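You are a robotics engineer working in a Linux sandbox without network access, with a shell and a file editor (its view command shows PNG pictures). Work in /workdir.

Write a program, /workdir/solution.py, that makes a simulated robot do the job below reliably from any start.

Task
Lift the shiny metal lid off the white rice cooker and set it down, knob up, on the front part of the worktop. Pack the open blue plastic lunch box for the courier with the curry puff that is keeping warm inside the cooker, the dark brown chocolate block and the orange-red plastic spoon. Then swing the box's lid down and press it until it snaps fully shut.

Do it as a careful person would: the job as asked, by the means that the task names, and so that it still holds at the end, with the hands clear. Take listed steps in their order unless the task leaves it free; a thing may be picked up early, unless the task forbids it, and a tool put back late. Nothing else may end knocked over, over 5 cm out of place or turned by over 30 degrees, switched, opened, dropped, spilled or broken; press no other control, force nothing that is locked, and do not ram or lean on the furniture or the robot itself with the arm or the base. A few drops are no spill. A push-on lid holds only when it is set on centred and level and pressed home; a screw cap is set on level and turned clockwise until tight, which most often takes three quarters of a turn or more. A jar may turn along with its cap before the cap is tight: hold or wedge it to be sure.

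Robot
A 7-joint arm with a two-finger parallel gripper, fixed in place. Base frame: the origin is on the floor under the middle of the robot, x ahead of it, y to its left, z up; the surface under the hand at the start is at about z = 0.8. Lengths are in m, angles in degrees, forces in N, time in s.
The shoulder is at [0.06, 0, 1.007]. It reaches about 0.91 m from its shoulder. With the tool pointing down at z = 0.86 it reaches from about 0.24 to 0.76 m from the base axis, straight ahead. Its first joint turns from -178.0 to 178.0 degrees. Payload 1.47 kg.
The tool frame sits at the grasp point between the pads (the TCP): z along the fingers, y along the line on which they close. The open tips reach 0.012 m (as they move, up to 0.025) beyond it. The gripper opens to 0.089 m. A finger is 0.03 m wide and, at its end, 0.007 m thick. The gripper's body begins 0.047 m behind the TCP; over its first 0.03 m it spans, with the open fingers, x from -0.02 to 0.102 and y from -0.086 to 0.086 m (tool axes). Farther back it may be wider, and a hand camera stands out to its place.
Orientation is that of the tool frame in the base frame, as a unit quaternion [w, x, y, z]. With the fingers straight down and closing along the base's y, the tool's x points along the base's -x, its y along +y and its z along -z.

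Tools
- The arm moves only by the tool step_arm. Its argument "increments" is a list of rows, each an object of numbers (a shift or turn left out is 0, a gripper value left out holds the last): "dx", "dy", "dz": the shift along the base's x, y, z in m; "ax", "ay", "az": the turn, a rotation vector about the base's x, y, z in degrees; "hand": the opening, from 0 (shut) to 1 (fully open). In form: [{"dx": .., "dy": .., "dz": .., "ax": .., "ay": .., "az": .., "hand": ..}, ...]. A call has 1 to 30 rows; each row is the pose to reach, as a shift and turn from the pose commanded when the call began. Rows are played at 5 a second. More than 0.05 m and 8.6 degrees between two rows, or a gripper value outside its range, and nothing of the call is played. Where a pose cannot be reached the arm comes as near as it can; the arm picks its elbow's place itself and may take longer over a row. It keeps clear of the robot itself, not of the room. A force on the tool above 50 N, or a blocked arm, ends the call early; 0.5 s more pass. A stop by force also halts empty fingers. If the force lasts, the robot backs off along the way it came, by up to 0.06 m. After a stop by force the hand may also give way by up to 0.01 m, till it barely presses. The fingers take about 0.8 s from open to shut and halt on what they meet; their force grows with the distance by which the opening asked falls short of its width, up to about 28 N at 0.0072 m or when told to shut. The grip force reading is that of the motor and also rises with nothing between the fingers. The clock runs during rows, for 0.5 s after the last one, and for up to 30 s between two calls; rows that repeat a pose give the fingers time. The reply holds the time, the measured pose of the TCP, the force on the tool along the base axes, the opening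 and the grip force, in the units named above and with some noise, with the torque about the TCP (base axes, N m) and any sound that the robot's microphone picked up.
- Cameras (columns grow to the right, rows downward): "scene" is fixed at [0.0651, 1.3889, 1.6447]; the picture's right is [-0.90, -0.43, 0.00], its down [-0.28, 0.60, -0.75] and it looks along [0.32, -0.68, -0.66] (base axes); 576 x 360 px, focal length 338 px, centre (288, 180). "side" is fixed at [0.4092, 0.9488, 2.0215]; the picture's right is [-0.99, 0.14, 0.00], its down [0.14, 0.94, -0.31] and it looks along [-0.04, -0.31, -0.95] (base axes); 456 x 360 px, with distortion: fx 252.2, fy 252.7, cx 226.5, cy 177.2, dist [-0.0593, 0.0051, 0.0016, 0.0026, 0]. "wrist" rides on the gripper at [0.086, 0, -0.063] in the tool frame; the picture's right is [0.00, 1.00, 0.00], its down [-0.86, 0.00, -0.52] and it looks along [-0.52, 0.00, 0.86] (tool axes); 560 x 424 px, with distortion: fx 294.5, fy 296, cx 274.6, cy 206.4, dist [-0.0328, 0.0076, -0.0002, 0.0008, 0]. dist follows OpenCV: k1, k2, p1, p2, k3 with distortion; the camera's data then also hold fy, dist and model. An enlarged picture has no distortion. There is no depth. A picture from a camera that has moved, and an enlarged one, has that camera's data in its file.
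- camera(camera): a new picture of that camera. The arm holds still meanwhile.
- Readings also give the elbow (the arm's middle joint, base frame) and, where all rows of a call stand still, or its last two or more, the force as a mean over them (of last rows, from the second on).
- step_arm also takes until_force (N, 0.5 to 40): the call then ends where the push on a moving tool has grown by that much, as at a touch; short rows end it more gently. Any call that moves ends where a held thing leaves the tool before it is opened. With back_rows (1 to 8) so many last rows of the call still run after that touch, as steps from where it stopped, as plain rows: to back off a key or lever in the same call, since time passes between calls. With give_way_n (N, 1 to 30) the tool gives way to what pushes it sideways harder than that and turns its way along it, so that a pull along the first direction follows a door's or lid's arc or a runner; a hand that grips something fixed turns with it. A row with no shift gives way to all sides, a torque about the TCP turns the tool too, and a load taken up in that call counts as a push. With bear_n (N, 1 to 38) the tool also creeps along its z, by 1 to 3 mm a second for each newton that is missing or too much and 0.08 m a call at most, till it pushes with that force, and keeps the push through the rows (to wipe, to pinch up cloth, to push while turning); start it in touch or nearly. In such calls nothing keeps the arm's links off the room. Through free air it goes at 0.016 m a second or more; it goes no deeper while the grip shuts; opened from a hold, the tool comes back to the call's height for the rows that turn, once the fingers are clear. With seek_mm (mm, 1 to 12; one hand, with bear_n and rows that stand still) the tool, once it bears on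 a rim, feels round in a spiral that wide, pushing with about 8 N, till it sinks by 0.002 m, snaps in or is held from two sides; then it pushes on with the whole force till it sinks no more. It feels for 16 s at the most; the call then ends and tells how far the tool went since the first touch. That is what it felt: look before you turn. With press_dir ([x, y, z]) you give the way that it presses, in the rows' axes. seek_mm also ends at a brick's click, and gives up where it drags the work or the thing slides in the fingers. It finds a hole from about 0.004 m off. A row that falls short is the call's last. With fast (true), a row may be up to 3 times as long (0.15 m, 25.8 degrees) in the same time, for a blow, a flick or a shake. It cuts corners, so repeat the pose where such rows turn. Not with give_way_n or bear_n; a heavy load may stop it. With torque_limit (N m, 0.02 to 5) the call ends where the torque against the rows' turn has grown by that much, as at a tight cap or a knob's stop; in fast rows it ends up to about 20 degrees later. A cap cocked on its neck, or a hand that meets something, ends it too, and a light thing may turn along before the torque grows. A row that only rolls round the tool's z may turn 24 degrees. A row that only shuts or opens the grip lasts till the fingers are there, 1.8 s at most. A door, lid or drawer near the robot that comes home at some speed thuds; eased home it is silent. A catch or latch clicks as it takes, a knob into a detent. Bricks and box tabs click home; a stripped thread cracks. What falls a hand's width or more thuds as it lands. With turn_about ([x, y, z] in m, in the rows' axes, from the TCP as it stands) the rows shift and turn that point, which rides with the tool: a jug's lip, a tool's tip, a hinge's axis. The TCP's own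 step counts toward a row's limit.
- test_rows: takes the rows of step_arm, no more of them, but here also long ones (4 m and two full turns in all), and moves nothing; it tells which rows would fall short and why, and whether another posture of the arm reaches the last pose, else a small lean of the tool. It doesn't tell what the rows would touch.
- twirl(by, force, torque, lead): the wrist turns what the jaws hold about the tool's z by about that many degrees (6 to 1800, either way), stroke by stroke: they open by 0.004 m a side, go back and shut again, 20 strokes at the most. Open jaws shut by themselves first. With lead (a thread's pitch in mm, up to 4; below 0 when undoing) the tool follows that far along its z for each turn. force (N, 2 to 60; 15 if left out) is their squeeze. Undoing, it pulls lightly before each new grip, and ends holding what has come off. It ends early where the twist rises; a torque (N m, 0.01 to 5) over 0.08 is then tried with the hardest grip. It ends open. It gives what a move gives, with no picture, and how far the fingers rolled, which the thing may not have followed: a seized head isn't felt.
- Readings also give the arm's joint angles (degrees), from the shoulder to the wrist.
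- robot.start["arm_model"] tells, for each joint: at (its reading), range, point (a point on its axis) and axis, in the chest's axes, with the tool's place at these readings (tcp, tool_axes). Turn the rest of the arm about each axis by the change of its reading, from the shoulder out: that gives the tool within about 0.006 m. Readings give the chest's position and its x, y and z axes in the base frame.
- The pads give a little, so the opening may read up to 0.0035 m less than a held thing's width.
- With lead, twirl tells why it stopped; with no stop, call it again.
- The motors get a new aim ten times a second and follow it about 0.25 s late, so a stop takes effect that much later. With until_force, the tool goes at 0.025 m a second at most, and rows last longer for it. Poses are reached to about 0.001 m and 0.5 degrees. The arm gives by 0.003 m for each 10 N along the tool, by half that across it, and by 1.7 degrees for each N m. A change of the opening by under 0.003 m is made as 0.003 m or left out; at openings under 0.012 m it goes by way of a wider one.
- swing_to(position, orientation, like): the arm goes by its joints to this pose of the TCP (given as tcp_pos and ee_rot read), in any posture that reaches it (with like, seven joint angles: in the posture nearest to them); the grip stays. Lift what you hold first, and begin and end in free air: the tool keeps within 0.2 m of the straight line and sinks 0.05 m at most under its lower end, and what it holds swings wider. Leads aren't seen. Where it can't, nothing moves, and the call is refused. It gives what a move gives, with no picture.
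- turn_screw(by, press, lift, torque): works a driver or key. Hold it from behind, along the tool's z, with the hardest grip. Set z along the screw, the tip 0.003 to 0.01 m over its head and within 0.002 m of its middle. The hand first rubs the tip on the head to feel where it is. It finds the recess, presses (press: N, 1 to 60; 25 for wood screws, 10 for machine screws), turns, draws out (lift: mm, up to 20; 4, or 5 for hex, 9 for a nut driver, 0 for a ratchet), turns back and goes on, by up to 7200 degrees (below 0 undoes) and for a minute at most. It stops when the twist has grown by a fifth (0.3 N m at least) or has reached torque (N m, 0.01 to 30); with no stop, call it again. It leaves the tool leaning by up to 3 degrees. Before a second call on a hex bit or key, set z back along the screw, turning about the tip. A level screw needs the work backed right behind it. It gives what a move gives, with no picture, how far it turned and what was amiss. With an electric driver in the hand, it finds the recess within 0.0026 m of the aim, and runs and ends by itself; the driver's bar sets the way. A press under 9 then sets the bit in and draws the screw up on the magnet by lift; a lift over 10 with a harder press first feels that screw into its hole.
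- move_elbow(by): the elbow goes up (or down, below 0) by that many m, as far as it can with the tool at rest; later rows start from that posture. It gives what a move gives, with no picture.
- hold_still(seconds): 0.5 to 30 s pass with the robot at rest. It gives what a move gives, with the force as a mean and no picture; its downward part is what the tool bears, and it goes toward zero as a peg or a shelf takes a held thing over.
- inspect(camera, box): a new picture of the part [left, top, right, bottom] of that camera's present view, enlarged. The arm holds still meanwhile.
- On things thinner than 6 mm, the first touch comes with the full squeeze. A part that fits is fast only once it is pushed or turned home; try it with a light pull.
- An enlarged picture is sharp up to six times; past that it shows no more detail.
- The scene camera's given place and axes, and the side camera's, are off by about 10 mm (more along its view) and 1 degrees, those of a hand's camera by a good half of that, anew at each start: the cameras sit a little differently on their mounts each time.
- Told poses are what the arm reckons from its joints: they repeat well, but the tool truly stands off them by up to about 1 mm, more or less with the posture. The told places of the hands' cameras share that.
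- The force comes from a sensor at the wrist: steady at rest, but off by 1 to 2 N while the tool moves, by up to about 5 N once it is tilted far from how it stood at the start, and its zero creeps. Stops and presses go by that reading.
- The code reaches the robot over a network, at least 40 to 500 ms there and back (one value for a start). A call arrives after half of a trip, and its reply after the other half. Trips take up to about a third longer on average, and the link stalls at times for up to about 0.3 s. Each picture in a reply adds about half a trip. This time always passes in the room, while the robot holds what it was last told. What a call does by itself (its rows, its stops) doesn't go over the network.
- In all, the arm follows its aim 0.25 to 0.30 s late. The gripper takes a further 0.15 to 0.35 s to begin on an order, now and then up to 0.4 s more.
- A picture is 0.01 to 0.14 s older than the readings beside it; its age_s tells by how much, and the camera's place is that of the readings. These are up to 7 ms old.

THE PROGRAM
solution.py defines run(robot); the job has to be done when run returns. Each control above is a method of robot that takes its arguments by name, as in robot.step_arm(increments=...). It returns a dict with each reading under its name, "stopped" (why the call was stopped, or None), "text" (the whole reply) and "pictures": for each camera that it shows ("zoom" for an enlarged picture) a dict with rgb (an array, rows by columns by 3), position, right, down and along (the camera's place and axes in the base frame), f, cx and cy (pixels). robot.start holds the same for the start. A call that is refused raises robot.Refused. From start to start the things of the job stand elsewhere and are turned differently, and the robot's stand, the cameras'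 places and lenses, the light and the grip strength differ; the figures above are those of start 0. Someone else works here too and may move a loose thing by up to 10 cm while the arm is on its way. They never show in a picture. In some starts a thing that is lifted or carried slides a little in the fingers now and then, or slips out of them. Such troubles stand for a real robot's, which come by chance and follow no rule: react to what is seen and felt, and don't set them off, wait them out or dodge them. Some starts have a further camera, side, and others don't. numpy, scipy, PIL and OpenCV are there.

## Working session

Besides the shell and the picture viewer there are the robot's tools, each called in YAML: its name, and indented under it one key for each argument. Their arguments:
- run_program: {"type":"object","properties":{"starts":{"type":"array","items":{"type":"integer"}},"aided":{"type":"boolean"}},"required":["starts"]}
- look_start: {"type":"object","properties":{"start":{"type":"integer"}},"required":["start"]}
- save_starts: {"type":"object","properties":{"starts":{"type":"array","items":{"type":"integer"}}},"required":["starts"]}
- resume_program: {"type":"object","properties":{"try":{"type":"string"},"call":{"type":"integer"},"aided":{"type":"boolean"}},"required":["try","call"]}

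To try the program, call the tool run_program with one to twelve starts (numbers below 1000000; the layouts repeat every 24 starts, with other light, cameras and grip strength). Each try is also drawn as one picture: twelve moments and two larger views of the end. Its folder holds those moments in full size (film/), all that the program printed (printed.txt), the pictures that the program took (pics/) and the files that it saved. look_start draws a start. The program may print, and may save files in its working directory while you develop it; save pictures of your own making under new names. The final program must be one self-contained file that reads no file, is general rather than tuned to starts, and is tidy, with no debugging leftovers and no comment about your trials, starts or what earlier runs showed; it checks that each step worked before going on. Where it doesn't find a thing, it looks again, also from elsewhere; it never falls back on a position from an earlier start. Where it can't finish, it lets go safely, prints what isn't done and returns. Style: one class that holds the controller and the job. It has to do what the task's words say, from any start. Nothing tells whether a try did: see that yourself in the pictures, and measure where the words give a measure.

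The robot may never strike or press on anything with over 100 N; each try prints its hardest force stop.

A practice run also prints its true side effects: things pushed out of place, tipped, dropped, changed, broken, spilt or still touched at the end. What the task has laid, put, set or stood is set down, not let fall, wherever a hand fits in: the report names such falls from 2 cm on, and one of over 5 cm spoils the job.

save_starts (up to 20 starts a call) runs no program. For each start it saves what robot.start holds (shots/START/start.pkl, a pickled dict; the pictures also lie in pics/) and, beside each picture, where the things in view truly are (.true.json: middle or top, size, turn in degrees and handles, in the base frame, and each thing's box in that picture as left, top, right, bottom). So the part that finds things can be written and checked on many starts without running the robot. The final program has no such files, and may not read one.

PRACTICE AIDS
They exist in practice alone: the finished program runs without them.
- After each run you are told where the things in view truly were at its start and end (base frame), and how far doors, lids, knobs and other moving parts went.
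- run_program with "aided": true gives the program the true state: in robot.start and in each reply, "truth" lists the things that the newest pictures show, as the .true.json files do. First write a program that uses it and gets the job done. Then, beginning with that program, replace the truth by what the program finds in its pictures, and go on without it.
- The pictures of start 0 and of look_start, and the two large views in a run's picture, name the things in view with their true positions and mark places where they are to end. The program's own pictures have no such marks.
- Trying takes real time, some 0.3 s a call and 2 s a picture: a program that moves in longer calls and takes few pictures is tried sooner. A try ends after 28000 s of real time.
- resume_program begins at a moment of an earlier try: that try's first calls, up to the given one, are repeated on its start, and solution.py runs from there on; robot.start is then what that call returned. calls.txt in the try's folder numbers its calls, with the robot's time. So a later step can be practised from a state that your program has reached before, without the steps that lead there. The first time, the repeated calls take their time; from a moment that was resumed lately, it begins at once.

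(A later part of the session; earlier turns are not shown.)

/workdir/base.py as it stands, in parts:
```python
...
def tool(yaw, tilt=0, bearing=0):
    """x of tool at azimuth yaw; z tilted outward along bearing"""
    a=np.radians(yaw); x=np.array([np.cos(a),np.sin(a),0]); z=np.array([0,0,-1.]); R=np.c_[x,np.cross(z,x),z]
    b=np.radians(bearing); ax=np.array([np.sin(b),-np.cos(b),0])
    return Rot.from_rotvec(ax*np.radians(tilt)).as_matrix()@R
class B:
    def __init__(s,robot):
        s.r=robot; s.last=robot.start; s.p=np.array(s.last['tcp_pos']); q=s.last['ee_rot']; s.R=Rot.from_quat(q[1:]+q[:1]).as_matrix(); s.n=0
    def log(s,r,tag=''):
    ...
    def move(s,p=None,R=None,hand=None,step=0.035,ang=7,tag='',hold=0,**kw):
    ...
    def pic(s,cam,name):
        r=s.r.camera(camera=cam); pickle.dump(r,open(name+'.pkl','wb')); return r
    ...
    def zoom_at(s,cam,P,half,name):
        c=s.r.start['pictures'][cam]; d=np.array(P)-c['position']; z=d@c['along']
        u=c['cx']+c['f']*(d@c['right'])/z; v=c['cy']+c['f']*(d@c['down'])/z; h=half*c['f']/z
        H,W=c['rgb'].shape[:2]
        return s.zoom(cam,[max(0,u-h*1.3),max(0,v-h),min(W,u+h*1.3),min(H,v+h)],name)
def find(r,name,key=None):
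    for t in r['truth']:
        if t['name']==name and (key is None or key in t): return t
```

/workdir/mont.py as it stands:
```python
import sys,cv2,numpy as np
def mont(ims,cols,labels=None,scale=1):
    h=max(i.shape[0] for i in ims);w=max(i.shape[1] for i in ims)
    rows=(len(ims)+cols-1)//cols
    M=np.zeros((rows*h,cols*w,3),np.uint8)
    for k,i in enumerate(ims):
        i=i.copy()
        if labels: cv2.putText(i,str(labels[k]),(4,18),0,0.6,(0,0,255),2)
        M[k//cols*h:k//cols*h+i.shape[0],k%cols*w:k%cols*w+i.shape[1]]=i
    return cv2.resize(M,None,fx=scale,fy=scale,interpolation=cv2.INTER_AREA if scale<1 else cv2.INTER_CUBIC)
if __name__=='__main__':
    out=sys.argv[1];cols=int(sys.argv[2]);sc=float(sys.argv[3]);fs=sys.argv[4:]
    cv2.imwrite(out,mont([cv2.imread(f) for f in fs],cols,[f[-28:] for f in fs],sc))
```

View /workdir/v/a.png

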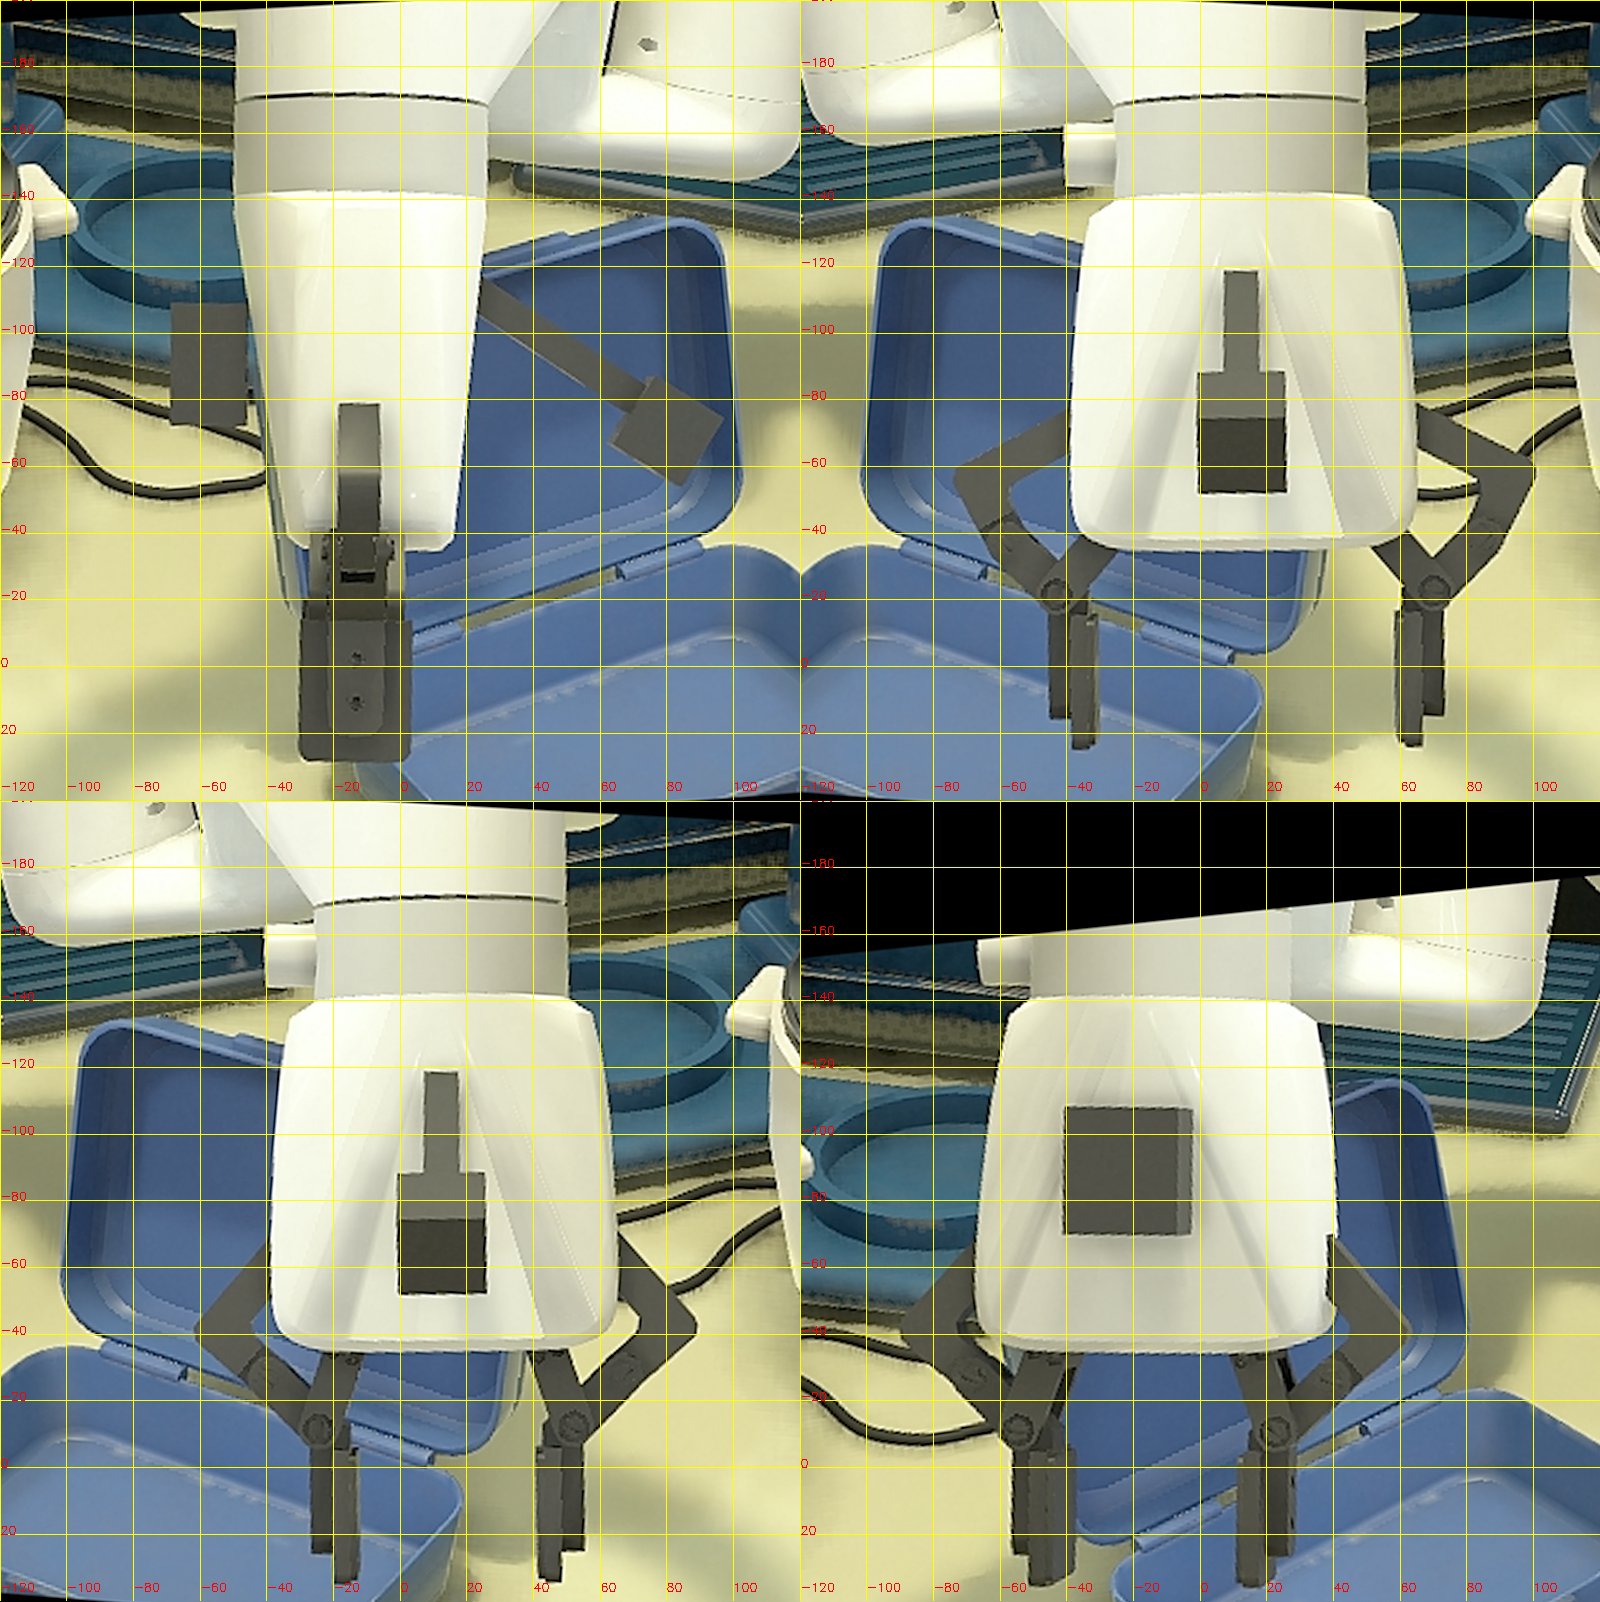

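```bash
cd /workdir; cat > g.py <<'E'
import pickle,numpy as np,cv2
from scipy.spatial.transform import Rotation as Rot
from mont import mont
np.set_printoptions(precision=4,suppress=True,linewidth=200)
for s in range(0,40):
    st=pickle.load(open(f'shots/{s}/start.pkl','rb')); c=st['pictures']['wrist']; q=st['ee_rot'];R=Rot.from_quat(q[1:]+q[:1]).as_matrix()
    print(s,R.T@(c['position']-st['tcp_pos']),R.T@c['along'],R.T@c['right'],c['f'],c['cx'],c['cy'],c['rgb'].shape,c.get('dist'),st['pictures']['scene']['f'],st['pictures']['scene'].get('dist'),st['grip_width'])
def proj(c,P):
    d=P-c['position'];z=d@c['along'];x=d@c['right']/z;y=d@c['down']/z
    if 'dist' in c:
        k1,k2,p1,p2,k3=c['dist'];r=x*x+y*y;g=1+k1*r+k2*r*r+k3*r**3
        x,y=x*g+2*p1*x*y+p2*(r+2*x*x),y*g+p1*(r+2*y*y)+2*p2*x*y
    return c['cx']+c['f']*x,c['cy']+c.get('fy',c['f'])*y
ims=[]
for f,z in (('004_start0/w4',.96),('004_start0/w5',.96),('004_start0/w5',.853),('003_start0/w1',.955)):
    c=pickle.load(open(f'runs/{f}.pkl','rb'))['pictures']['wrist']
    a=np.arange(-.14,.14,.00035);X,Y=np.meshgrid(a,a,indexing='ij')
    u,v=proj(c,np.stack([X+.69,Y+.295,X*0+z],-1))
    im=cv2.remap(c['rgb'][...,::-1].copy(),u.astype('f'),v.astype('f'),cv2.INTER_CUBIC)
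    im=(255*(im/255)**.7).astype(np.uint8)
    for r in (.06,.08,.09,.1,.11): cv2.circle(im,(400,400),int(round(r/.00035)),(0,0,255))
    ims.append(im)
cv2.imwrite('v/a.png',mont(ims,2))
E
python3 g.py
```

```text
0 [ 0.086   0.0003 -0.0622] [-0.5167  0.0001  0.8562] [0.0013 1.     0.0005] 294.5 274.6 206.4 (424, 560, 3) [-0.0328  0.0076 -0.0002  0.0008  0.    ] 338.0 None 0.0887
1 [ 0.0862  0.0001 -0.0627] [-0.5183 -0.0005  0.8552] [0.0012 1.     0.0013] 294.5 274.6 206.4 (424, 560, 3) [-0.0328  0.0076 -0.0002  0.0008  0.    ] 325.3 None 0.0889
2 [ 0.0905 -0.0003 -0.0602] [-0.5167  0.0014  0.8561] [ 0.0008  1.     -0.0013] 294.5 274.6 206.4 (424, 560, 3) [-0.0328  0.0076 -0.0002  0.0008  0.    ] 318.1 None 0.0888
3 [ 0.0861  0.0005 -0.0625] [-0.5179 -0.0013  0.8555] [-0.0016  1.      0.0006] 294.5 274.6 206.4 (424, 560, 3) [-0.0328  0.0076 -0.0002  0.0008  0.    ] 312.9 None 0.0888
4 [ 0.0862 -0.0003 -0.0627] [-0.5168 -0.0008  0.856 ] [0.0003 1.     0.0011] 294.5 274.6 206.4 (424, 560, 3) [-0.0328  0.0076 -0.0002  0.0008  0.    ] 404.1 None 0.0888
5 [ 0.0864  0.0001 -0.0627] [-0.5159 -0.0007  0.8566] [-0.002   1.     -0.0004] 294.5 274.6 206.4 (424, 560, 3) [-0.0328  0.0076 -0.0002  0.0008  0.    ] 382.1 None 0.0887
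6 [ 0.086   0.0002 -0.0622] [-0.5168  0.0015  0.8561] [ 0.0014  1.     -0.0009] 294.5 274.6 206.4 (424, 560, 3) [-0.0328  0.0076 -0.0002  0.0008  0.    ] 392.9 None 0.0887
7 [ 0.0862  0.0001 -0.0627] [-0.5176  0.0015  0.8556] [ 0.0012  1.     -0.0011] 294.5 274.6 206.4 (424, 560, 3) [-0.0328  0.0076 -0.0002  0.0008  0.    ] 494.5 None 0.0888
8 [ 0.0862  0.0004 -0.0624] [-0.5186  0.0015  0.8551] [ 0.0006  1.     -0.0014] 294.5 274.6 206.4 (424, 560, 3) [-0.0328  0.0076 -0.0002  0.0008  0.    ] 342.0 None 0.0888
9 [ 0.0861  0.0002 -0.0624] [-0.5182 -0.0009  0.8553] [-0.0015  1.      0.0002] 294.5 274.6 206.4 (424, 560, 3) [-0.0328  0.0076 -0.0002  0.0008  0.    ] 397.1 None 0.0888
10 [ 0.086   0.0004 -0.0627] [-0.5167 -0.0006  0.8562] [-0.0015  1.     -0.0002] 294.5 274.6 206.4 (424, 560, 3) [-0.0328  0.0076 -0.0002  0.0008  0.    ] 409.2 None 0.0888
11 [ 0.0862 -0.0003 -0.0622] [-0.5186  0.0014  0.855 ] [ 0.002   1.     -0.0005] 294.5 274.6 206.4 (424, 560, 3) [-0.0328  0.0076 -0.0002  0.0008  0.    ] 418.7 None 0.0888
12 [ 0.0862 -0.0002 -0.0627] [-0.5175  0.0017  0.8557] [ 0.0008  1.     -0.0015] 294.5 274.6 206.4 (424, 560, 3) [-0.0328  0.0076 -0.0002  0.0008  0.    ] 334.0 None 0.0888
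13 [ 0.0863  0.0001 -0.062 ] [-0.5159 -0.0004  0.8567] [-0.0006  1.      0.0002] 294.5 274.6 206.4 (424, 560, 3) [-0.0328  0.0076 -0.0002  0.0008  0.    ] 422.0 None 0.0888
14 [ 0.0863  0.0001 -0.0622] [-0.5178 -0.0015  0.8555] [-0.0012  1.      0.001 ] 294.5 274.6 206.4 (424, 560, 3) [-0.0328  0.0076 -0.0002  0.0008  0.    ] 341.3 None 0.0888
15 [ 0.0861 -0.0001 -0.0626] [-0.5159  0.0014  0.8567] [ 0.0016  1.     -0.0007] 294.5 274.6 206.4 (424, 560, 3) [-0.0328  0.0076 -0.0002  0.0008  0.    ] 421.3 None 0.0889
16 [ 0.0863  0.     -0.0622] [-0.519   0.0006  0.8548] [0.0024 1.     0.0007] 294.5 274.6 206.4 (424, 560, 3) [-0.0328  0.0076 -0.0002  0.0008  0.    ] 325.9 None 0.0887
17 [ 0.0862 -0.0005 -0.0624] [-0.5167  0.0013  0.8562] [ 0.0006  1.     -0.0012] 294.5 274.6 206.4 (424, 560, 3) [-0.0328  0.0076 -0.0002  0.0008  0.    ] 419.6 None 0.0887
18 [ 0.0889 -0.0004 -0.061 ] [-0.5173  0.001   0.8558] [ 0.0007  1.     -0.0007] 294.5 274.6 206.4 (424, 560, 3) [-0.0328  0.0076 -0.0002  0.0008  0.    ] 273.1 None 0.0887
19 [ 0.0859 -0.0002 -0.0625] [-0.5164 -0.0006  0.8564] [-0.002   1.     -0.0006] 294.5 274.6 206.4 (424, 560, 3) [-0.0328  0.0076 -0.0002  0.0008  0.    ] 428.5 None 0.089
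20 [ 0.0862  0.0001 -0.0628] [-0.5168 -0.0017  0.856 ] [-0.0004  1.      0.0018] 294.5 274.6 206.4 (424, 560, 3) [-0.0328  0.0076 -0.0002  0.0008  0.    ] 357.2 None 0.0888
21 [ 0.0857  0.     -0.0622] [-0.5184 -0.0001  0.8552] [0.0013 1.     0.0009] 294.5 274.6 206.4 (424, 560, 3) [-0.0328  0.0076 -0.0002  0.0008  0.    ] 441.4 None 0.0888
22 [ 0.0861  0.     -0.0626] [-0.5159  0.0006  0.8566] [ 0.0005  1.     -0.0005] 294.5 274.6 206.4 (424, 560, 3) [-0.0328  0.0076 -0.0002  0.0008  0.    ] 431.9 None 0.0888
23 [ 0.0865 -0.0001 -0.0623] [-0.5171 -0.0004  0.856 ] [-0.      1.      0.0006] 294.5 274.6 206.4 (424, 560, 3) [-0.0328  0.0076 -0.0002  0.0008  0.    ] 430.1 None 0.0888
24 [ 0.086  -0.0001 -0.0624] [-0.5162 -0.0003  0.8565] [0.0012 1.     0.0011] 294.5 274.6 206.4 (424, 560, 3) [-0.0328  0.0076 -0.0002  0.0008  0.    ] 326.8 None 0.0887
25 [ 0.0861 -0.0001 -0.0625] [-0.517   0.0006  0.856 ] [0.0023 1.     0.0006] 294.5 274.6 206.4 (424, 560, 3) [-0.0328  0.0076 -0.0002  0.0008  0.    ] 316.9 None 0.0888
26 [ 0.0862  0.0002 -0.0623] [-0.517   0.0006  0.856 ] [-0.0008  1.     -0.0012] 294.5 274.6 206.4 (424, 560, 3) [-0.0328  0.0076 -0.0002  0.0008  0.    ] 323.1 None 0.0887
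27 [ 0.0862  0.0004 -0.0624] [-0.5183 -0.0007  0.8552] [0.0004 1.     0.0009] 294.5 274.6 206.4 (424, 560, 3) [-0.0328  0.0076 -0.0002  0.0008  0.    ] 424.5 None 0.0887
28 [ 0.0858  0.     -0.0622] [-0.5173 -0.0009  0.8558] [-0.0002  1.      0.0009] 294.5 274.6 206.4 (424, 560, 3) [-0.0328  0.0076 -0.0002  0.0008  0.    ] 400.9 None 0.0889
29 [ 0.0863 -0.0001 -0.0627] [-0.5168 -0.0003  0.8561] [0.0016 1.     0.0014] 294.5 274.6 206.4 (424, 560, 3) [-0.0328  0.0076 -0.0002  0.0008  0.    ] 416.6 None 0.0888
30 [ 0.0862  0.     -0.0625] [-0.5169 -0.0009  0.8561] [0.0008 1.     0.0014] 294.5 274.6 206.4 (424, 560, 3) [-0.0328  0.0076 -0.0002  0.0008  0.    ] 358.3 None 0.0888
31 [ 0.0861  0.0002 -0.0621] [-0.515  -0.0009  0.8571] [-0.001   1.      0.0004] 294.5 274.6 206.4 (424, 560, 3) [-0.0328  0.0076 -0.0002  0.0008  0.    ] 415.7 None 0.0889
32 [ 0.0859  0.     -0.0627] [-0.5171  0.0003  0.8558] [0.0008 1.     0.0001] 294.5 274.6 206.4 (424, 560, 3) [-0.0328  0.0076 -0.0002  0.0008  0.    ] 441.2 None 0.0889
33 [ 0.0861  0.0002 -0.0625] [-0.5165  0.0014  0.8562] [ 0.0008  1.     -0.0012] 294.5 274.6 206.4 (424, 560, 3) [-0.0328  0.0076 -0.0002  0.0008  0.    ] 494.5 None 0.0888
34 [ 0.0862 -0.0001 -0.0627] [-0.5169  0.0016  0.856 ] [ 0.0012  1.     -0.0013] 294.5 274.6 206.4 (424, 560, 3) [-0.0328  0.0076 -0.0002  0.0008  0.    ] 391.7 None 0.0888
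35 [ 0.086   0.     -0.0627] [-0.5172 -0.001   0.8559] [-0.0015  1.      0.0002] 294.5 274.6 206.4 (424, 560, 3) [-0.0328  0.0076 -0.0002  0.0008  0.    ] 450.5 None 0.0888
36 [ 0.0864  0.0001 -0.062 ] [-0.5177 -0.0008  0.8556] [0.    1.    0.001] 294.5 274.6 206.4 (424, 560, 3) [-0.0328  0.0076 -0.0002  0.0008  0.    ] 295.0 None 0.0889
37 [ 0.0865  0.     -0.0624] [-0.5178  0.0007  0.8554] [0.0016 1.     0.0001] 294.5 274.6 206.4 (424, 560, 3) [-0.0328  0.0076 -0.0002  0.0008  0.    ] 494.5 None 0.0888
38 [ 0.0857  0.0002 -0.062 ] [-0.5156  0.0021  0.8567] [ 0.001   1.     -0.0019] 294.5 274.6 206.4 (424, 560, 3) [-0.0328  0.0076 -0.0002  0.0008  0.    ] 418.2 None 0.0888
39 [ 0.086  -0.0003 -0.0623] [-0.5167  0.0003  0.8561] [-0.0003  1.     -0.0006] 294.5 274.6 206.4 (424, 560, 3) [-0.0328  0.0076 -0.0002  0.0008  0.    ] 349.9 None 0.0888
```

View /workdir/v/a.png

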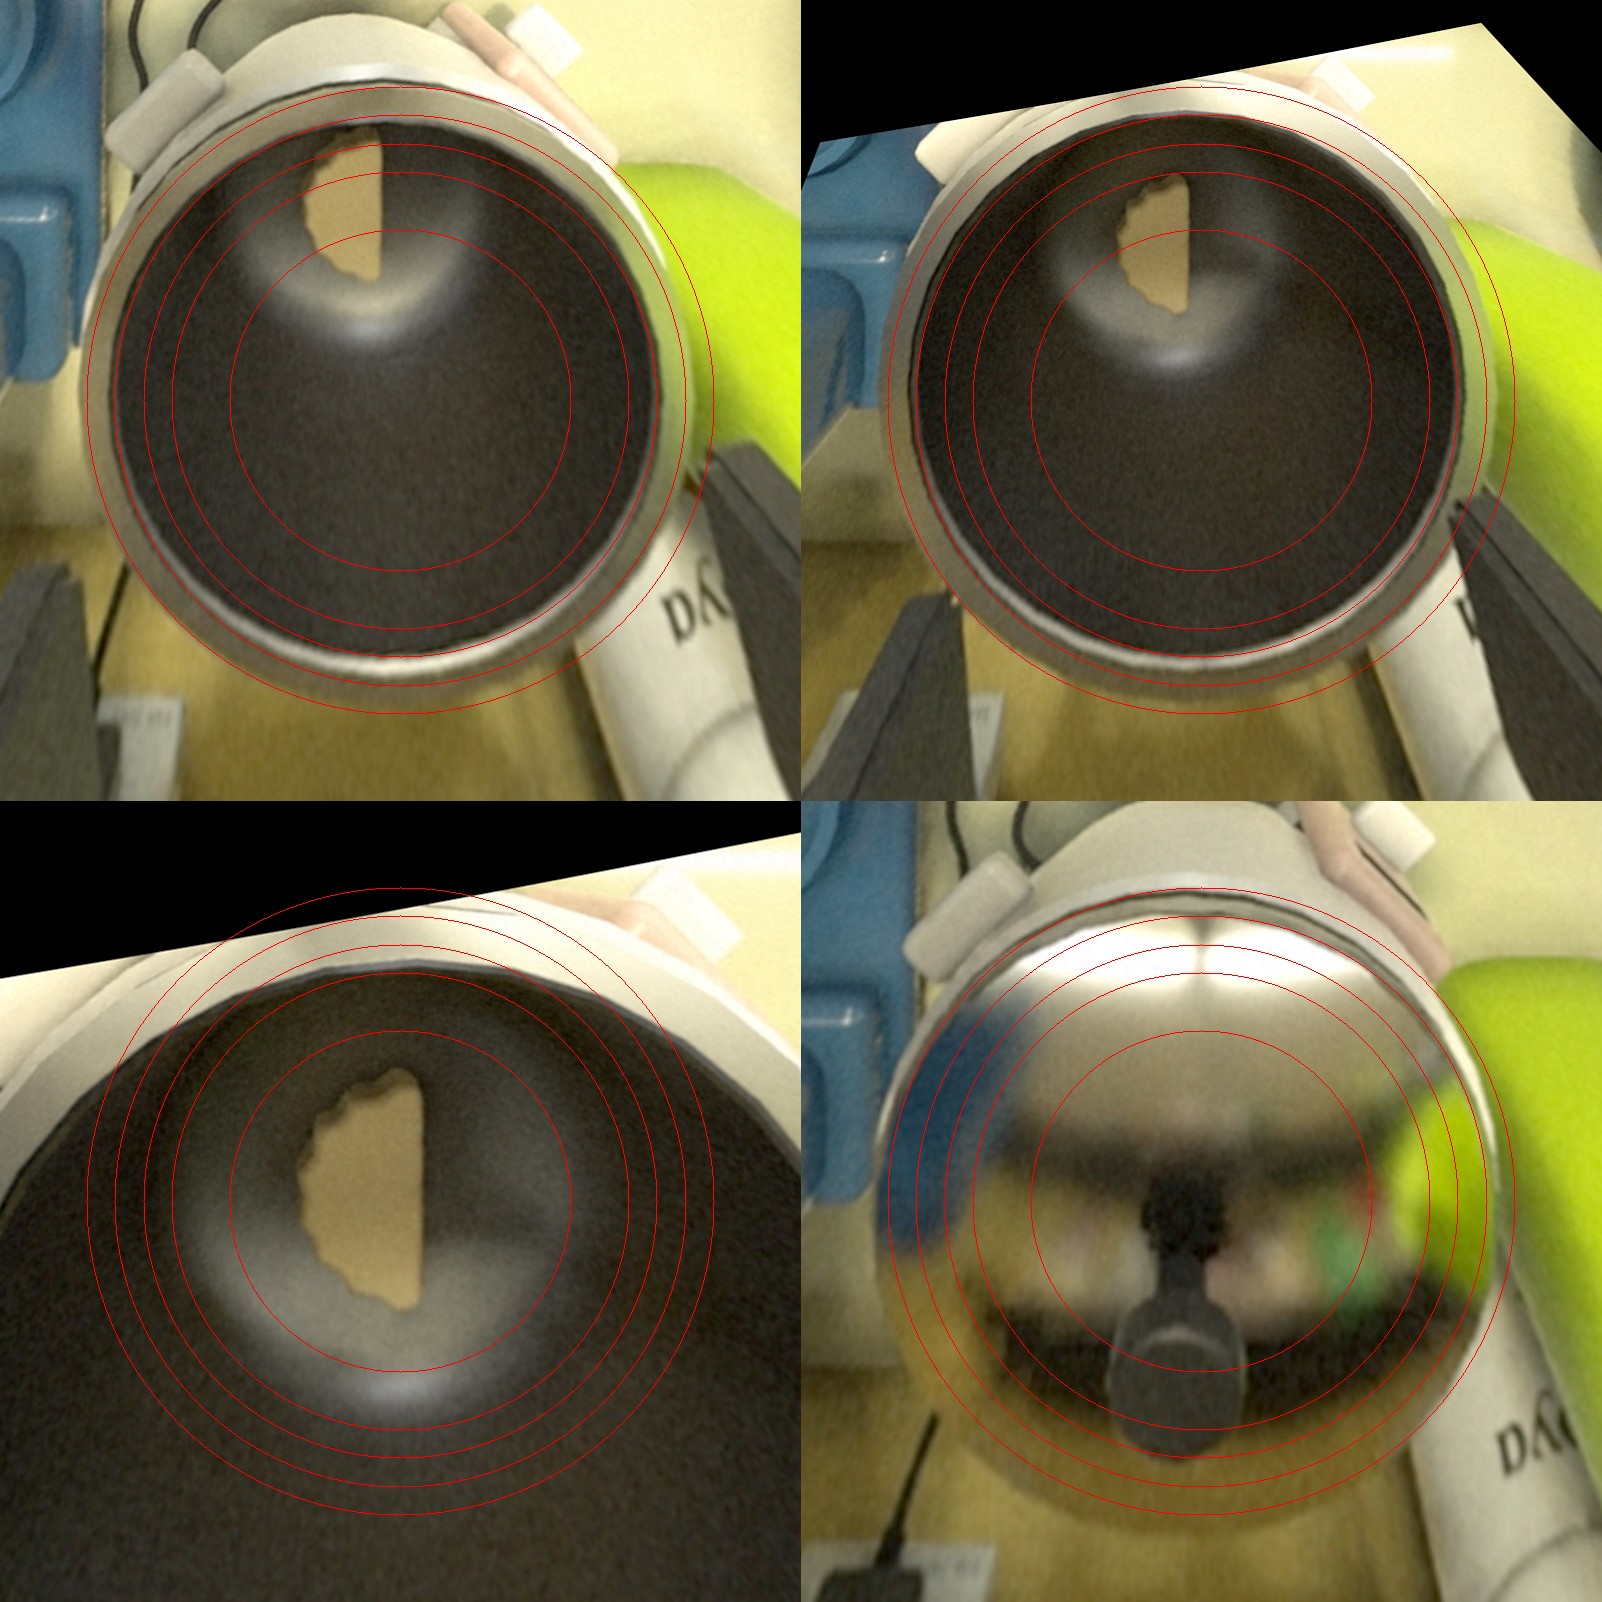

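```bash
cd /workdir; cat > solution.py <<'E'
exec(open('/workdir/base.py').read())
def run(robot):
    b=B(robot)
    C=np.array([.69,.295,0])
    b.move([.55,.3,1.1])
    b.move(R=tool(110,8,25))
    R=tool(110,3,25)
    b.move(C+[0,0,1.03],tool(110,10,25),hand=.62)
    b.move(C+[0,0,.93],R)
    b.move(C+[0,0,.888],step=.005,until_force=3,tag='CAMDOWN')
    b.zoom_at('scene',C+[0,0,.98],.12,'z1')
    b.move(C+[0,0,.93],R)
    x=R[:,0].copy();x[2]=0;y=R[:,1].copy();y[2]=0
    P=C-x*.02+[0,0,.893]
    b.move(P+[0,0,.04],R)
    b.move(P,step=.005,until_force=3,tag='DOWN')
    for sg in (1,-1):
        b.move(P+y*.03*sg,step=.003,until_force=2.5,tag='SIDE')
        print('y',(np.array(b.last['tcp_pos'])-C)@y,'x',(np.array(b.last['tcp_pos'])-C)@x)
        b.move(P)
    b.move(P-x*.05,step=.003,until_force=2.5,tag='BACK')
    print('y',(np.array(b.last['tcp_pos'])-C)@y,'x',(np.array(b.last['tcp_pos'])-C)@x)
    b.move(P)
    b.move(P+x*.03,step=.003,until_force=2.5,tag='FWD')
    print('y',(np.array(b.last['tcp_pos'])-C)@y,'x',(np.array(b.last['tcp_pos'])-C)@x)
    b.move(P)
    b.pic('wrist','w')
E
```

```text
(no output)
```

resume_program:
  try: "004_start0"
  call: 20
  aided: true

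```text
start 0: the program crashed; ended at 36 s after 5 calls; force stops 0; side effects: rice pot is still touched; picture: runs/006_start0/film.png
truly, at the start (base frame, m): rice cooker lid middle [0.69, 0.295, 0.982], turned -135.0 degrees; worktop top [0.4, 0.63, 0.8], turned 180.0 degrees; lunch box top [0.315, 0.314, 0.804], turned -126.0 degrees; chocolate block middle [0.273, 0.489, 0.81], turned -83.0 degrees; soup spoon middle [0.311, 0.701, 0.803], turned -48.0 degrees; lunch box lid middle [0.405, 0.248, 0.91], turned to 105.0 degrees (shut 0.0, open 105.0); lunch box middle [0.315, 0.314, 0.821], turned -126.0 degrees; cook lever middle [0.598, 0.387, 0.871], turned to -0.0 degrees (shut 0.0, open 16.0); canister lid middle [0.735, 0.49, 1.045], turned 180.0 degrees; mixer whisk middle [0.547, 0.05, 1.078], turned to -0.0 degrees (shut 0.0, open 360.0); rice cooker pot middle [0.69, 0.295, 0.899], turned -135.0 degrees; rice cooker middle [0.687, 0.298, 0.875], turned -135.0 degrees
truly, at the end (base frame, m): rice cooker lid middle [0.45, 0.531, 0.828], turned -118.0 degrees; worktop top [0.4, 0.63, 0.8], turned 180.0 degrees; curry puff middle [0.69, 0.286, 0.853], turned 180.0 degrees; lunch box top [0.315, 0.314, 0.804], turned -126.0 degrees; chocolate block middle [0.273, 0.489, 0.81], turned -83.0 degrees; soup spoon middle [0.311, 0.701, 0.803], turned -48.0 degrees; lunch box lid middle [0.405, 0.248, 0.91], turned to 105.0 degrees (shut 0.0, open 105.0); rice cooker pot middle [0.69, 0.295, 0.899], turned -135.0 degrees; rice cooker middle [0.687, 0.298, 0.875], turned -135.0 degrees; cook lever middle [0.598, 0.387, 0.871], turned to -0.0 degrees (shut 0.0, open 16.0); rice cooker cord middle [0.686, 0.179, 0.812]; green canister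 middle [0.735, 0.49, 0.92], turned 180.0 degrees; soy powder tub middle [0.86, 0.45, 0.889], turned -120.0 degrees; rice cooker plug middle [0.898, 0.17, 0.931], turned -90.0 degrees; stand mixer middle [0.65, 0.05, 0.924], turned -90.0 degrees; garlic powder jar middle [0.83, 0.253, 1.097], turned -117.0 degrees
truly, parts that move: lunch box lid turns from 0 (shut) to 105 (open) degrees: 105 at the start, 105 to 105 on the way, 105 at the end; cook lever turns from 0 (shut) to 16 (open) degrees: -0 at the start, -0 to -0 on the way, -0 at the end; mixer whisk turns from 0 (shut) to 360 (open) degrees: -0 at the start, -0 to -0 on the way, -0 at the end
 {'clock': 25.8, 'tcp_pos': [0.5502, 0.2996, 1.0998], 'ee_rot': [0.088, -0.089, 0.992, 0.005], 'force': [0.1, -0.5, 0.0], 'ft_torque': [0.07, 0.01, 0.01], 'grip_width': 0.0713, 'grasp_force': 0.1, 'joint angles': [37.8, 12.0, -5.5, 82.9, -3.0, 75.9, -157.2], 'stopped': None} ["joints allow a turn about the tool's z of: [340.0, -20.0]"] []
 {'clock': 28.8, 'tcp_pos': [0.5499, 0.2995, 1.1003], 'ee_rot': [0.035, 0.571, 0.818, 0.061], 'force': [0.3, -0.3, -0.1], 'ft_torque': [0.04, 0.04, 0.01], 'grip_width': 0.0713, 'grasp_force': 0.1, 'joint angles': [40.5, 13.3, -10.4, 80.8, 1.7, 78.1, -79.8], 'stopped': None} ["joints allow a turn about the tool's z of: [260.0, -100.0]"] []
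 {'clock': 31.2, 'tcp_pos': [0.6892, 0.2954, 1.0312], 'ee_rot': [0.044, 0.57, 0.817, 0.075], 'force': [-0.3, -0.3, 0.1], 'ft_torque': [0.05, -0.03, 0.0], 'grip_width': 0.0551, 'grasp_force': 0.1, 'joint angles': [31.6, 41.8, -13.0, 50.1, 9.2, 78.8, -88.5], 'stopped': None} ["joints allow a turn about the tool's z of: [270.0, -90.0]"] []
 {'clock': 33.1, 'tcp_pos': [0.6908, 0.295, 0.9321], 'ee_rot': [0.014, 0.573, 0.819, 0.023], 'force': [0.0, 0.1, 0.2], 'ft_torque': [-0.01, 0.0, 0.0], 'grip_width': 0.0551, 'grasp_force': 0.0, 'joint angles': [30.5, 49.8, -11.3, 50.6, 8.8, 77.2, -88.5], 'stopped': None} ["joints allow a turn about the tool's z of: [270.0, -90.0]"] []
CAMDOWN {'clock': 35.6, 'tcp_pos': [0.6898, 0.2947, 0.8976], 'ee_rot': [0.013, 0.573, 0.819, 0.023], 'force': [-0.1, -0.4, 0.5], 'ft_torque': [0.07, 0.0, 0.01], 'grip_width': 0.0551, 'grasp_force': 0.0, 'joint angles': [30.8, 49.6, -10.8, 56.6, 8.8, 71.4, -88.8], 'stopped': "stopped in row 9: the force on the tool changed by as much as was asked; the commanded pose now lies on the row's line, as far along as the tool got"} ["joints allow a turn about the tool's z of: [280.0, -90.0]", "stopped in row 9: the force on the tool changed by as much as was asked; the commanded pose now lies on the row's line, as far along as the tool got"] []
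Traceback (most recent call last):
  File "solution.py", line 11, in run
    b.zoom_at('scene',C+[0,0,.98],.12,'z1')
    ~~~~~~~~~^^^^^^^^^^^^^^^^^^^^^^^^^^^^^^
  File "<string>", line 34, in zoom_at
KeyError: 'scene'
```

```bash
cd /workdir; sed -i "/zoom_at/d" solution.py; sed -i "s/b.move(C+\[0,0,.888\].*//" solution.py; cat >> base.py <<'E'
E
python3 - <<'E'
import re
s=open('/workdir/base.py').read()
s=s.replace("s.r=robot; s.last=robot.start;","s.r=robot; s.last=robot.start if 'tcp_pos' in robot.start else robot.hold_still(seconds=.5);")
s=s.replace("c=s.r.start['pictures'][cam];","c=s.r.camera(camera=cam)['pictures'][cam];")
open('/workdir/base.py','w').write(s)
E
```

```text
(no output)
```

resume_program:
  try: "004_start0"
  call: 20
  aided: true

```text
start 0: the program ran to its end; ended at 51 s after 16 calls; force stops 0; side effects: none; picture: runs/007_start0/film.png
truly, at the start (base frame, m): rice cooker lid middle [0.69, 0.295, 0.982], turned -135.0 degrees; worktop top [0.4, 0.63, 0.8], turned 180.0 degrees; lunch box top [0.315, 0.314, 0.804], turned -126.0 degrees; chocolate block middle [0.273, 0.489, 0.81], turned -83.0 degrees; soup spoon middle [0.311, 0.701, 0.803], turned -48.0 degrees; lunch box lid middle [0.405, 0.248, 0.91], turned to 105.0 degrees (shut 0.0, open 105.0); lunch box middle [0.315, 0.314, 0.821], turned -126.0 degrees; cook lever middle [0.598, 0.387, 0.871], turned to -0.0 degrees (shut 0.0, open 16.0); canister lid middle [0.735, 0.49, 1.045], turned 180.0 degrees; mixer whisk middle [0.547, 0.05, 1.078], turned to -0.0 degrees (shut 0.0, open 360.0); rice cooker pot middle [0.69, 0.295, 0.899], turned -135.0 degrees; rice cooker middle [0.687, 0.298, 0.875], turned -135.0 degrees
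truly, at the end (base frame, m): rice cooker lid middle [0.45, 0.531, 0.828], turned -118.0 degrees; worktop top [0.4, 0.63, 0.8], turned 180.0 degrees; curry puff middle [0.688, 0.292, 0.853], turned 179.0 degrees; lunch box top [0.315, 0.314, 0.804], turned -126.0 degrees; chocolate block middle [0.273, 0.489, 0.81], turned -83.0 degrees; soup spoon middle [0.311, 0.701, 0.803], turned -48.0 degrees; lunch box lid middle [0.405, 0.248, 0.91], turned to 105.0 degrees (shut 0.0, open 105.0); rice cooker pot middle [0.688, 0.301, 0.899], turned -136.0 degrees; rice cooker middle [0.687, 0.297, 0.875], turned -136.0 degrees; rice cooker cord middle [0.686, 0.179, 0.812]; cook lever middle [0.599, 0.387, 0.871], turned to -0.0 degrees (shut 0.0, open 16.0); green canister middle [0.735, 0.49, 0.92], turned 180.0 degrees; rice cooker plug middle [0.898, 0.17, 0.931], turned -90.0 degrees; stand mixer middle [0.65, 0.05, 0.924], turned -90.0 degrees; soy powder tub middle [0.86, 0.45, 0.889], turned -120.0 degrees; garlic powder jar middle [0.83, 0.253, 1.097], turned -117.0 degrees
truly, parts that move: lunch box lid turns from 0 (shut) to 105 (open) degrees: 105 at the start, 105 to 105 on the way, 105 at the end; cook lever turns from 0 (shut) to 16 (open) degrees: -0 at the start, -0 to -0 on the way, -0 at the end; mixer whisk turns from 0 (shut) to 360 (open) degrees: -0 at the start, -0 to -0 on the way, -0 at the end
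on the row's line, as far along as the tool got"] []
y -0.011521755791923907 x -0.020593573993557032
 {'clock': 43.9, 'tcp_pos': [0.6966, 0.2769, 0.8926], 'ee_rot': [0.014, 0.573, 0.819, 0.022], 'force': [-0.2, 0.1, 0.1], 'ft_torque': [-0.01, -0.04, -0.01], 'grip_width': 0.0551, 'grasp_force': 0.2, 'joint angles': [29.0, 49.2, -10.2, 58.0, 8.2, 70.4, -90.1], 'stopped': None} ["joints allow a turn about the tool's z of: [280.0, -90.0]"] []
BACK {'clock': 46.7, 'tcp_pos': [0.7059, 0.2523, 0.8932], 'ee_rot': [0.016, 0.573, 0.819, 0.022], 'force': [-1.1, 0.5, 0.5], 'ft_torque': [-0.04, -0.08, -0.01], 'grip_width': 0.0551, 'grasp_force': 0.0, 'joint angles': [26.9, 48.9, -10.1, 58.5, 8.1, 70.2, -92.3], 'stopped': "stopped in row 11: the force on the tool changed by as much as was asked; the commanded pose now lies on the row's line, as far along as the tool got"} ["joints allow a turn about the tool's z of: [280.0, -90.0]", "stopped in row 11: the force on the tool changed by as much as was asked; the commanded pose now lies on the row's line, as far along as the tool got"] []
y 0.00034181592577374757 x -0.04556256094736623
 {'clock': 47.6, 'tcp_pos': [0.6965, 0.2768, 0.8925], 'ee_rot': [0.014, 0.573, 0.819, 0.023], 'force': [0.0, 0.3, 0.2], 'ft_torque': [-0.02, -0.01, 0.0], 'grip_width': 0.0551, 'grasp_force': 0.0, 'joint angles': [28.7, 49.0, -9.6, 58.3, 7.8, 70.2, -90.0], 'stopped': None} ["joints allow a turn about the tool's z of: [280.0, -90.0]"] []
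FWD {'clock': 49.6, 'tcp_pos': [0.6915, 0.2906, 0.8929], 'ee_rot': [0.011, 0.572, 0.82, 0.024], 'force': [0.0, -0.6, 1.3], 'ft_torque': [0.13, 0.03, 0.02], 'grip_width': 0.0551, 'grasp_force': 0.0, 'joint angles': [29.6, 49.4, -9.2, 57.5, 7.7, 70.5, -88.8], 'stopped': "stopped in row 7: the force on the tool changed by as much as was asked; the commanded pose now lies on the row's line, as far along as the tool got"} ["joints allow a turn about the tool's z of: [280.0, -90.0]", "stopped in row 7: the force on the tool changed by as much as was asked; the commanded pose now lies on the row's line, as far along as the tool got"] []
y -9.466699424756902e-05 x -0.004647618017480387
 {'clock': 50.4, 'tcp_pos': [0.6965, 0.276, 0.8919], 'ee_rot': [0.013, 0.573, 0.819, 0.023], 'force': [-0.2, 0.2, 0.0], 'ft_torque': [-0.03, -0.02, 0.0], 'grip_width': 0.0551, 'grasp_force': 0.2, 'joint angles': [28.5, 48.9, -9.2, 58.5, 7.5, 70.1, -90.0], 'stopped': None} ["joints allow a turn about the tool's z of: [280.0, -90.0]"] []
```

```bash
cd /workdir; cut -c1-330 runs/007_start0/printed.txt
```

```text
 {'clock': 25.8, 'tcp_pos': [0.5502, 0.2996, 1.0998], 'ee_rot': [0.088, -0.089, 0.992, 0.005], 'force': [0.1, -0.5, 0.0], 'ft_torque': [0.07, 0.01, 0.01], 'grip_width': 0.0713, 'grasp_force': 0.1, 'joint angles': [37.8, 12.0, -5.5, 82.9, -3.0, 75.9, -157.2], 'stopped': None} ["joints allow a turn about the tool's z of: [340.0, -
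 {'clock': 28.8, 'tcp_pos': [0.5499, 0.2995, 1.1003], 'ee_rot': [0.035, 0.571, 0.818, 0.061], 'force': [0.3, -0.3, -0.1], 'ft_torque': [0.04, 0.04, 0.01], 'grip_width': 0.0713, 'grasp_force': 0.1, 'joint angles': [40.5, 13.3, -10.4, 80.8, 1.7, 78.1, -79.8], 'stopped': None} ["joints allow a turn about the tool's z of: [260.0, -1
 {'clock': 31.2, 'tcp_pos': [0.6892, 0.2954, 1.0312], 'ee_rot': [0.044, 0.57, 0.817, 0.075], 'force': [-0.3, -0.3, 0.1], 'ft_torque': [0.05, -0.03, 0.0], 'grip_width': 0.0551, 'grasp_force': 0.1, 'joint angles': [31.6, 41.8, -13.0, 50.1, 9.2, 78.8, -88.5], 'stopped': None} ["joints allow a turn about the tool's z of: [270.0, -90
 {'clock': 33.1, 'tcp_pos': [0.6908, 0.295, 0.9321], 'ee_rot': [0.014, 0.573, 0.819, 0.023], 'force': [0.0, 0.1, 0.2], 'ft_torque': [-0.01, 0.0, 0.0], 'grip_width': 0.0551, 'grasp_force': 0.0, 'joint angles': [30.5, 49.8, -11.3, 50.6, 8.8, 77.2, -88.5], 'stopped': None} ["joints allow a turn about the tool's z of: [270.0, -90.0]
 {'clock': 34.7, 'tcp_pos': [0.69, 0.2947, 0.9305], 'ee_rot': [0.014, 0.573, 0.819, 0.023], 'force': [-0.1, 0.1, 0.0], 'ft_torque': [-0.01, -0.01, 0.0], 'grip_width': 0.0551, 'grasp_force': 0.0, 'joint angles': [30.6, 49.5, -11.3, 51.4, 8.8, 76.8, -88.5], 'stopped': None} ['mean force: [-0.08, 0.02, 0.22]', "joints allow a turn 
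 {'clock': 35.7, 'tcp_pos': [0.6971, 0.2757, 0.933], 'ee_rot': [0.014, 0.573, 0.819, 0.023], 'force': [-0.1, -0.1, 0.2], 'ft_torque': [0.02, -0.03, 0.0], 'grip_width': 0.0551, 'grasp_force': 0.1, 'joint angles': [28.9, 48.9, -11.3, 51.9, 8.8, 76.8, -90.2], 'stopped': None} ["joints allow a turn about the tool's z of: [280.0, -90
DOWN {'clock': 38.1, 'tcp_pos': [0.697, 0.2765, 0.8933], 'ee_rot': [0.014, 0.573, 0.819, 0.023], 'force': [-0.1, 0.0, 0.2], 'ft_torque': [0.01, -0.01, 0.0], 'grip_width': 0.0551, 'grasp_force': 0.1, 'joint angles': [29.3, 49.2, -10.8, 57.9, 8.7, 70.5, -90.5], 'stopped': None} ["joints allow a turn about the tool's z of: [280.0, 
SIDE {'clock': 40.2, 'tcp_pos': [0.7141, 0.2826, 0.8933], 'ee_rot': [0.015, 0.573, 0.819, 0.025], 'force': [-0.5, 0.0, 0.1], 'ft_torque': [0.02, -0.06, 0.01], 'grip_width': 0.0551, 'grasp_force': 0.0, 'joint angles': [27.8, 55.9, -10.2, 46.1, 8.8, 75.2, -89.9], 'stopped': "stopped in row 8: the force on the tool changed by as mu
y 0.01838287711238651 x -0.019896856906189708
 {'clock': 41.2, 'tcp_pos': [0.6963, 0.2761, 0.8934], 'ee_rot': [0.014, 0.573, 0.819, 0.022], 'force': [0.0, -0.3, 0.6], 'ft_torque': [0.05, 0.0, 0.0], 'grip_width': 0.0551, 'grasp_force': 0.0, 'joint angles': [29.1, 49.0, -10.5, 58.3, 8.4, 70.3, -90.3], 'stopped': None} ["joints allow a turn about the tool's z of: [280.0, -90.0
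SIDE {'clock': 42.9, 'tcp_pos': [0.6862, 0.2717, 0.8935], 'ee_rot': [0.014, 0.573, 0.819, 0.022], 'force': [0.0, 0.1, 0.2], 'ft_torque': [0.0, 0.0, 0.0], 'grip_width': 0.0551, 'grasp_force': 0.0, 'joint angles': [29.7, 45.6, -10.5, 64.1, 8.1, 68.0, -90.5], 'stopped': "stopped in row 5: the force on the tool changed by as much as
y -0.011521755791923907 x -0.020593573993557032
 {'clock': 43.9, 'tcp_pos': [0.6966, 0.2769, 0.8926], 'ee_rot': [0.014, 0.573, 0.819, 0.022], 'force': [-0.2, 0.1, 0.1], 'ft_torque': [-0.01, -0.04, -0.01], 'grip_width': 0.0551, 'grasp_force': 0.2, 'joint angles': [29.0, 49.2, -10.2, 58.0, 8.2, 70.4, -90.1], 'stopped': None} ["joints allow a turn about the tool's z of: [280.0, 
BACK {'clock': 46.7, 'tcp_pos': [0.7059, 0.2523, 0.8932], 'ee_rot': [0.016, 0.573, 0.819, 0.022], 'force': [-1.1, 0.5, 0.5], 'ft_torque': [-0.04, -0.08, -0.01], 'grip_width': 0.0551, 'grasp_force': 0.0, 'joint angles': [26.9, 48.9, -10.1, 58.5, 8.1, 70.2, -92.3], 'stopped': "stopped in row 11: the force on the tool changed by as
y 0.00034181592577374757 x -0.04556256094736623
 {'clock': 47.6, 'tcp_pos': [0.6965, 0.2768, 0.8925], 'ee_rot': [0.014, 0.573, 0.819, 0.023], 'force': [0.0, 0.3, 0.2], 'ft_torque': [-0.02, -0.01, 0.0], 'grip_width': 0.0551, 'grasp_force': 0.0, 'joint angles': [28.7, 49.0, -9.6, 58.3, 7.8, 70.2, -90.0], 'stopped': None} ["joints allow a turn about the tool's z of: [280.0, -90.
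FWD {'clock': 49.6, 'tcp_pos': [0.6915, 0.2906, 0.8929], 'ee_rot': [0.011, 0.572, 0.82, 0.024], 'force': [0.0, -0.6, 1.3], 'ft_torque': [0.13, 0.03, 0.02], 'grip_width': 0.0551, 'grasp_force': 0.0, 'joint angles': [29.6, 49.4, -9.2, 57.5, 7.7, 70.5, -88.8], 'stopped': "stopped in row 7: the force on the tool changed by as much a
y -9.466699424756902e-05 x -0.004647618017480387
 {'clock': 50.4, 'tcp_pos': [0.6965, 0.276, 0.8919], 'ee_rot': [0.013, 0.573, 0.819, 0.023], 'force': [-0.2, 0.2, 0.0], 'ft_torque': [-0.03, -0.02, 0.0], 'grip_width': 0.0551, 'grasp_force': 0.2, 'joint angles': [28.5, 48.9, -9.2, 58.5, 7.5, 70.1, -90.0], 'stopped': None} ["joints allow a turn about the tool's z of: [280.0, -90.
```

```bash
cd /workdir; cat > solution.py <<'E'
exec(open('/workdir/base.py').read())
def run(robot):
    b=B(robot)
    C=np.array([.69,.295,0])
    b.move([.55,.3,1.1])
    b.move(R=tool(100,8,25))
    R=tool(0,10,0)
    b.move(R=R,hand=.62)
    b.move(C+[-.03,-.005,1.03])
    b.move(C+[-.02,-.005,.96])
    b.move(C+[-.005,-.008,.90],until_force=3)
    b.pic('wrist','w0')
    b.move(C+[-.003,-.008,.873],step=.005,until_force=3,tag='DOWN')
    b.pic('wrist','w1')
    for w in np.arange(.049,.025,-.003):
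        r=b.move(hand=w/.089,hold=2,tag='w%.3f'%w)
        if r['grasp_force']>2: break
    b.pic('wrist','w2')
    b.move(C+[-.005,-.008,.90],hold=2)
    b.move(C+[-.02,-.005,.96])
    b.move(C+[-.03,-.005,1.03],hold=2)
    r=b.pic('wrist','w3'); print(find(r,'curry puff'))
E
```

```text
(no output)
```

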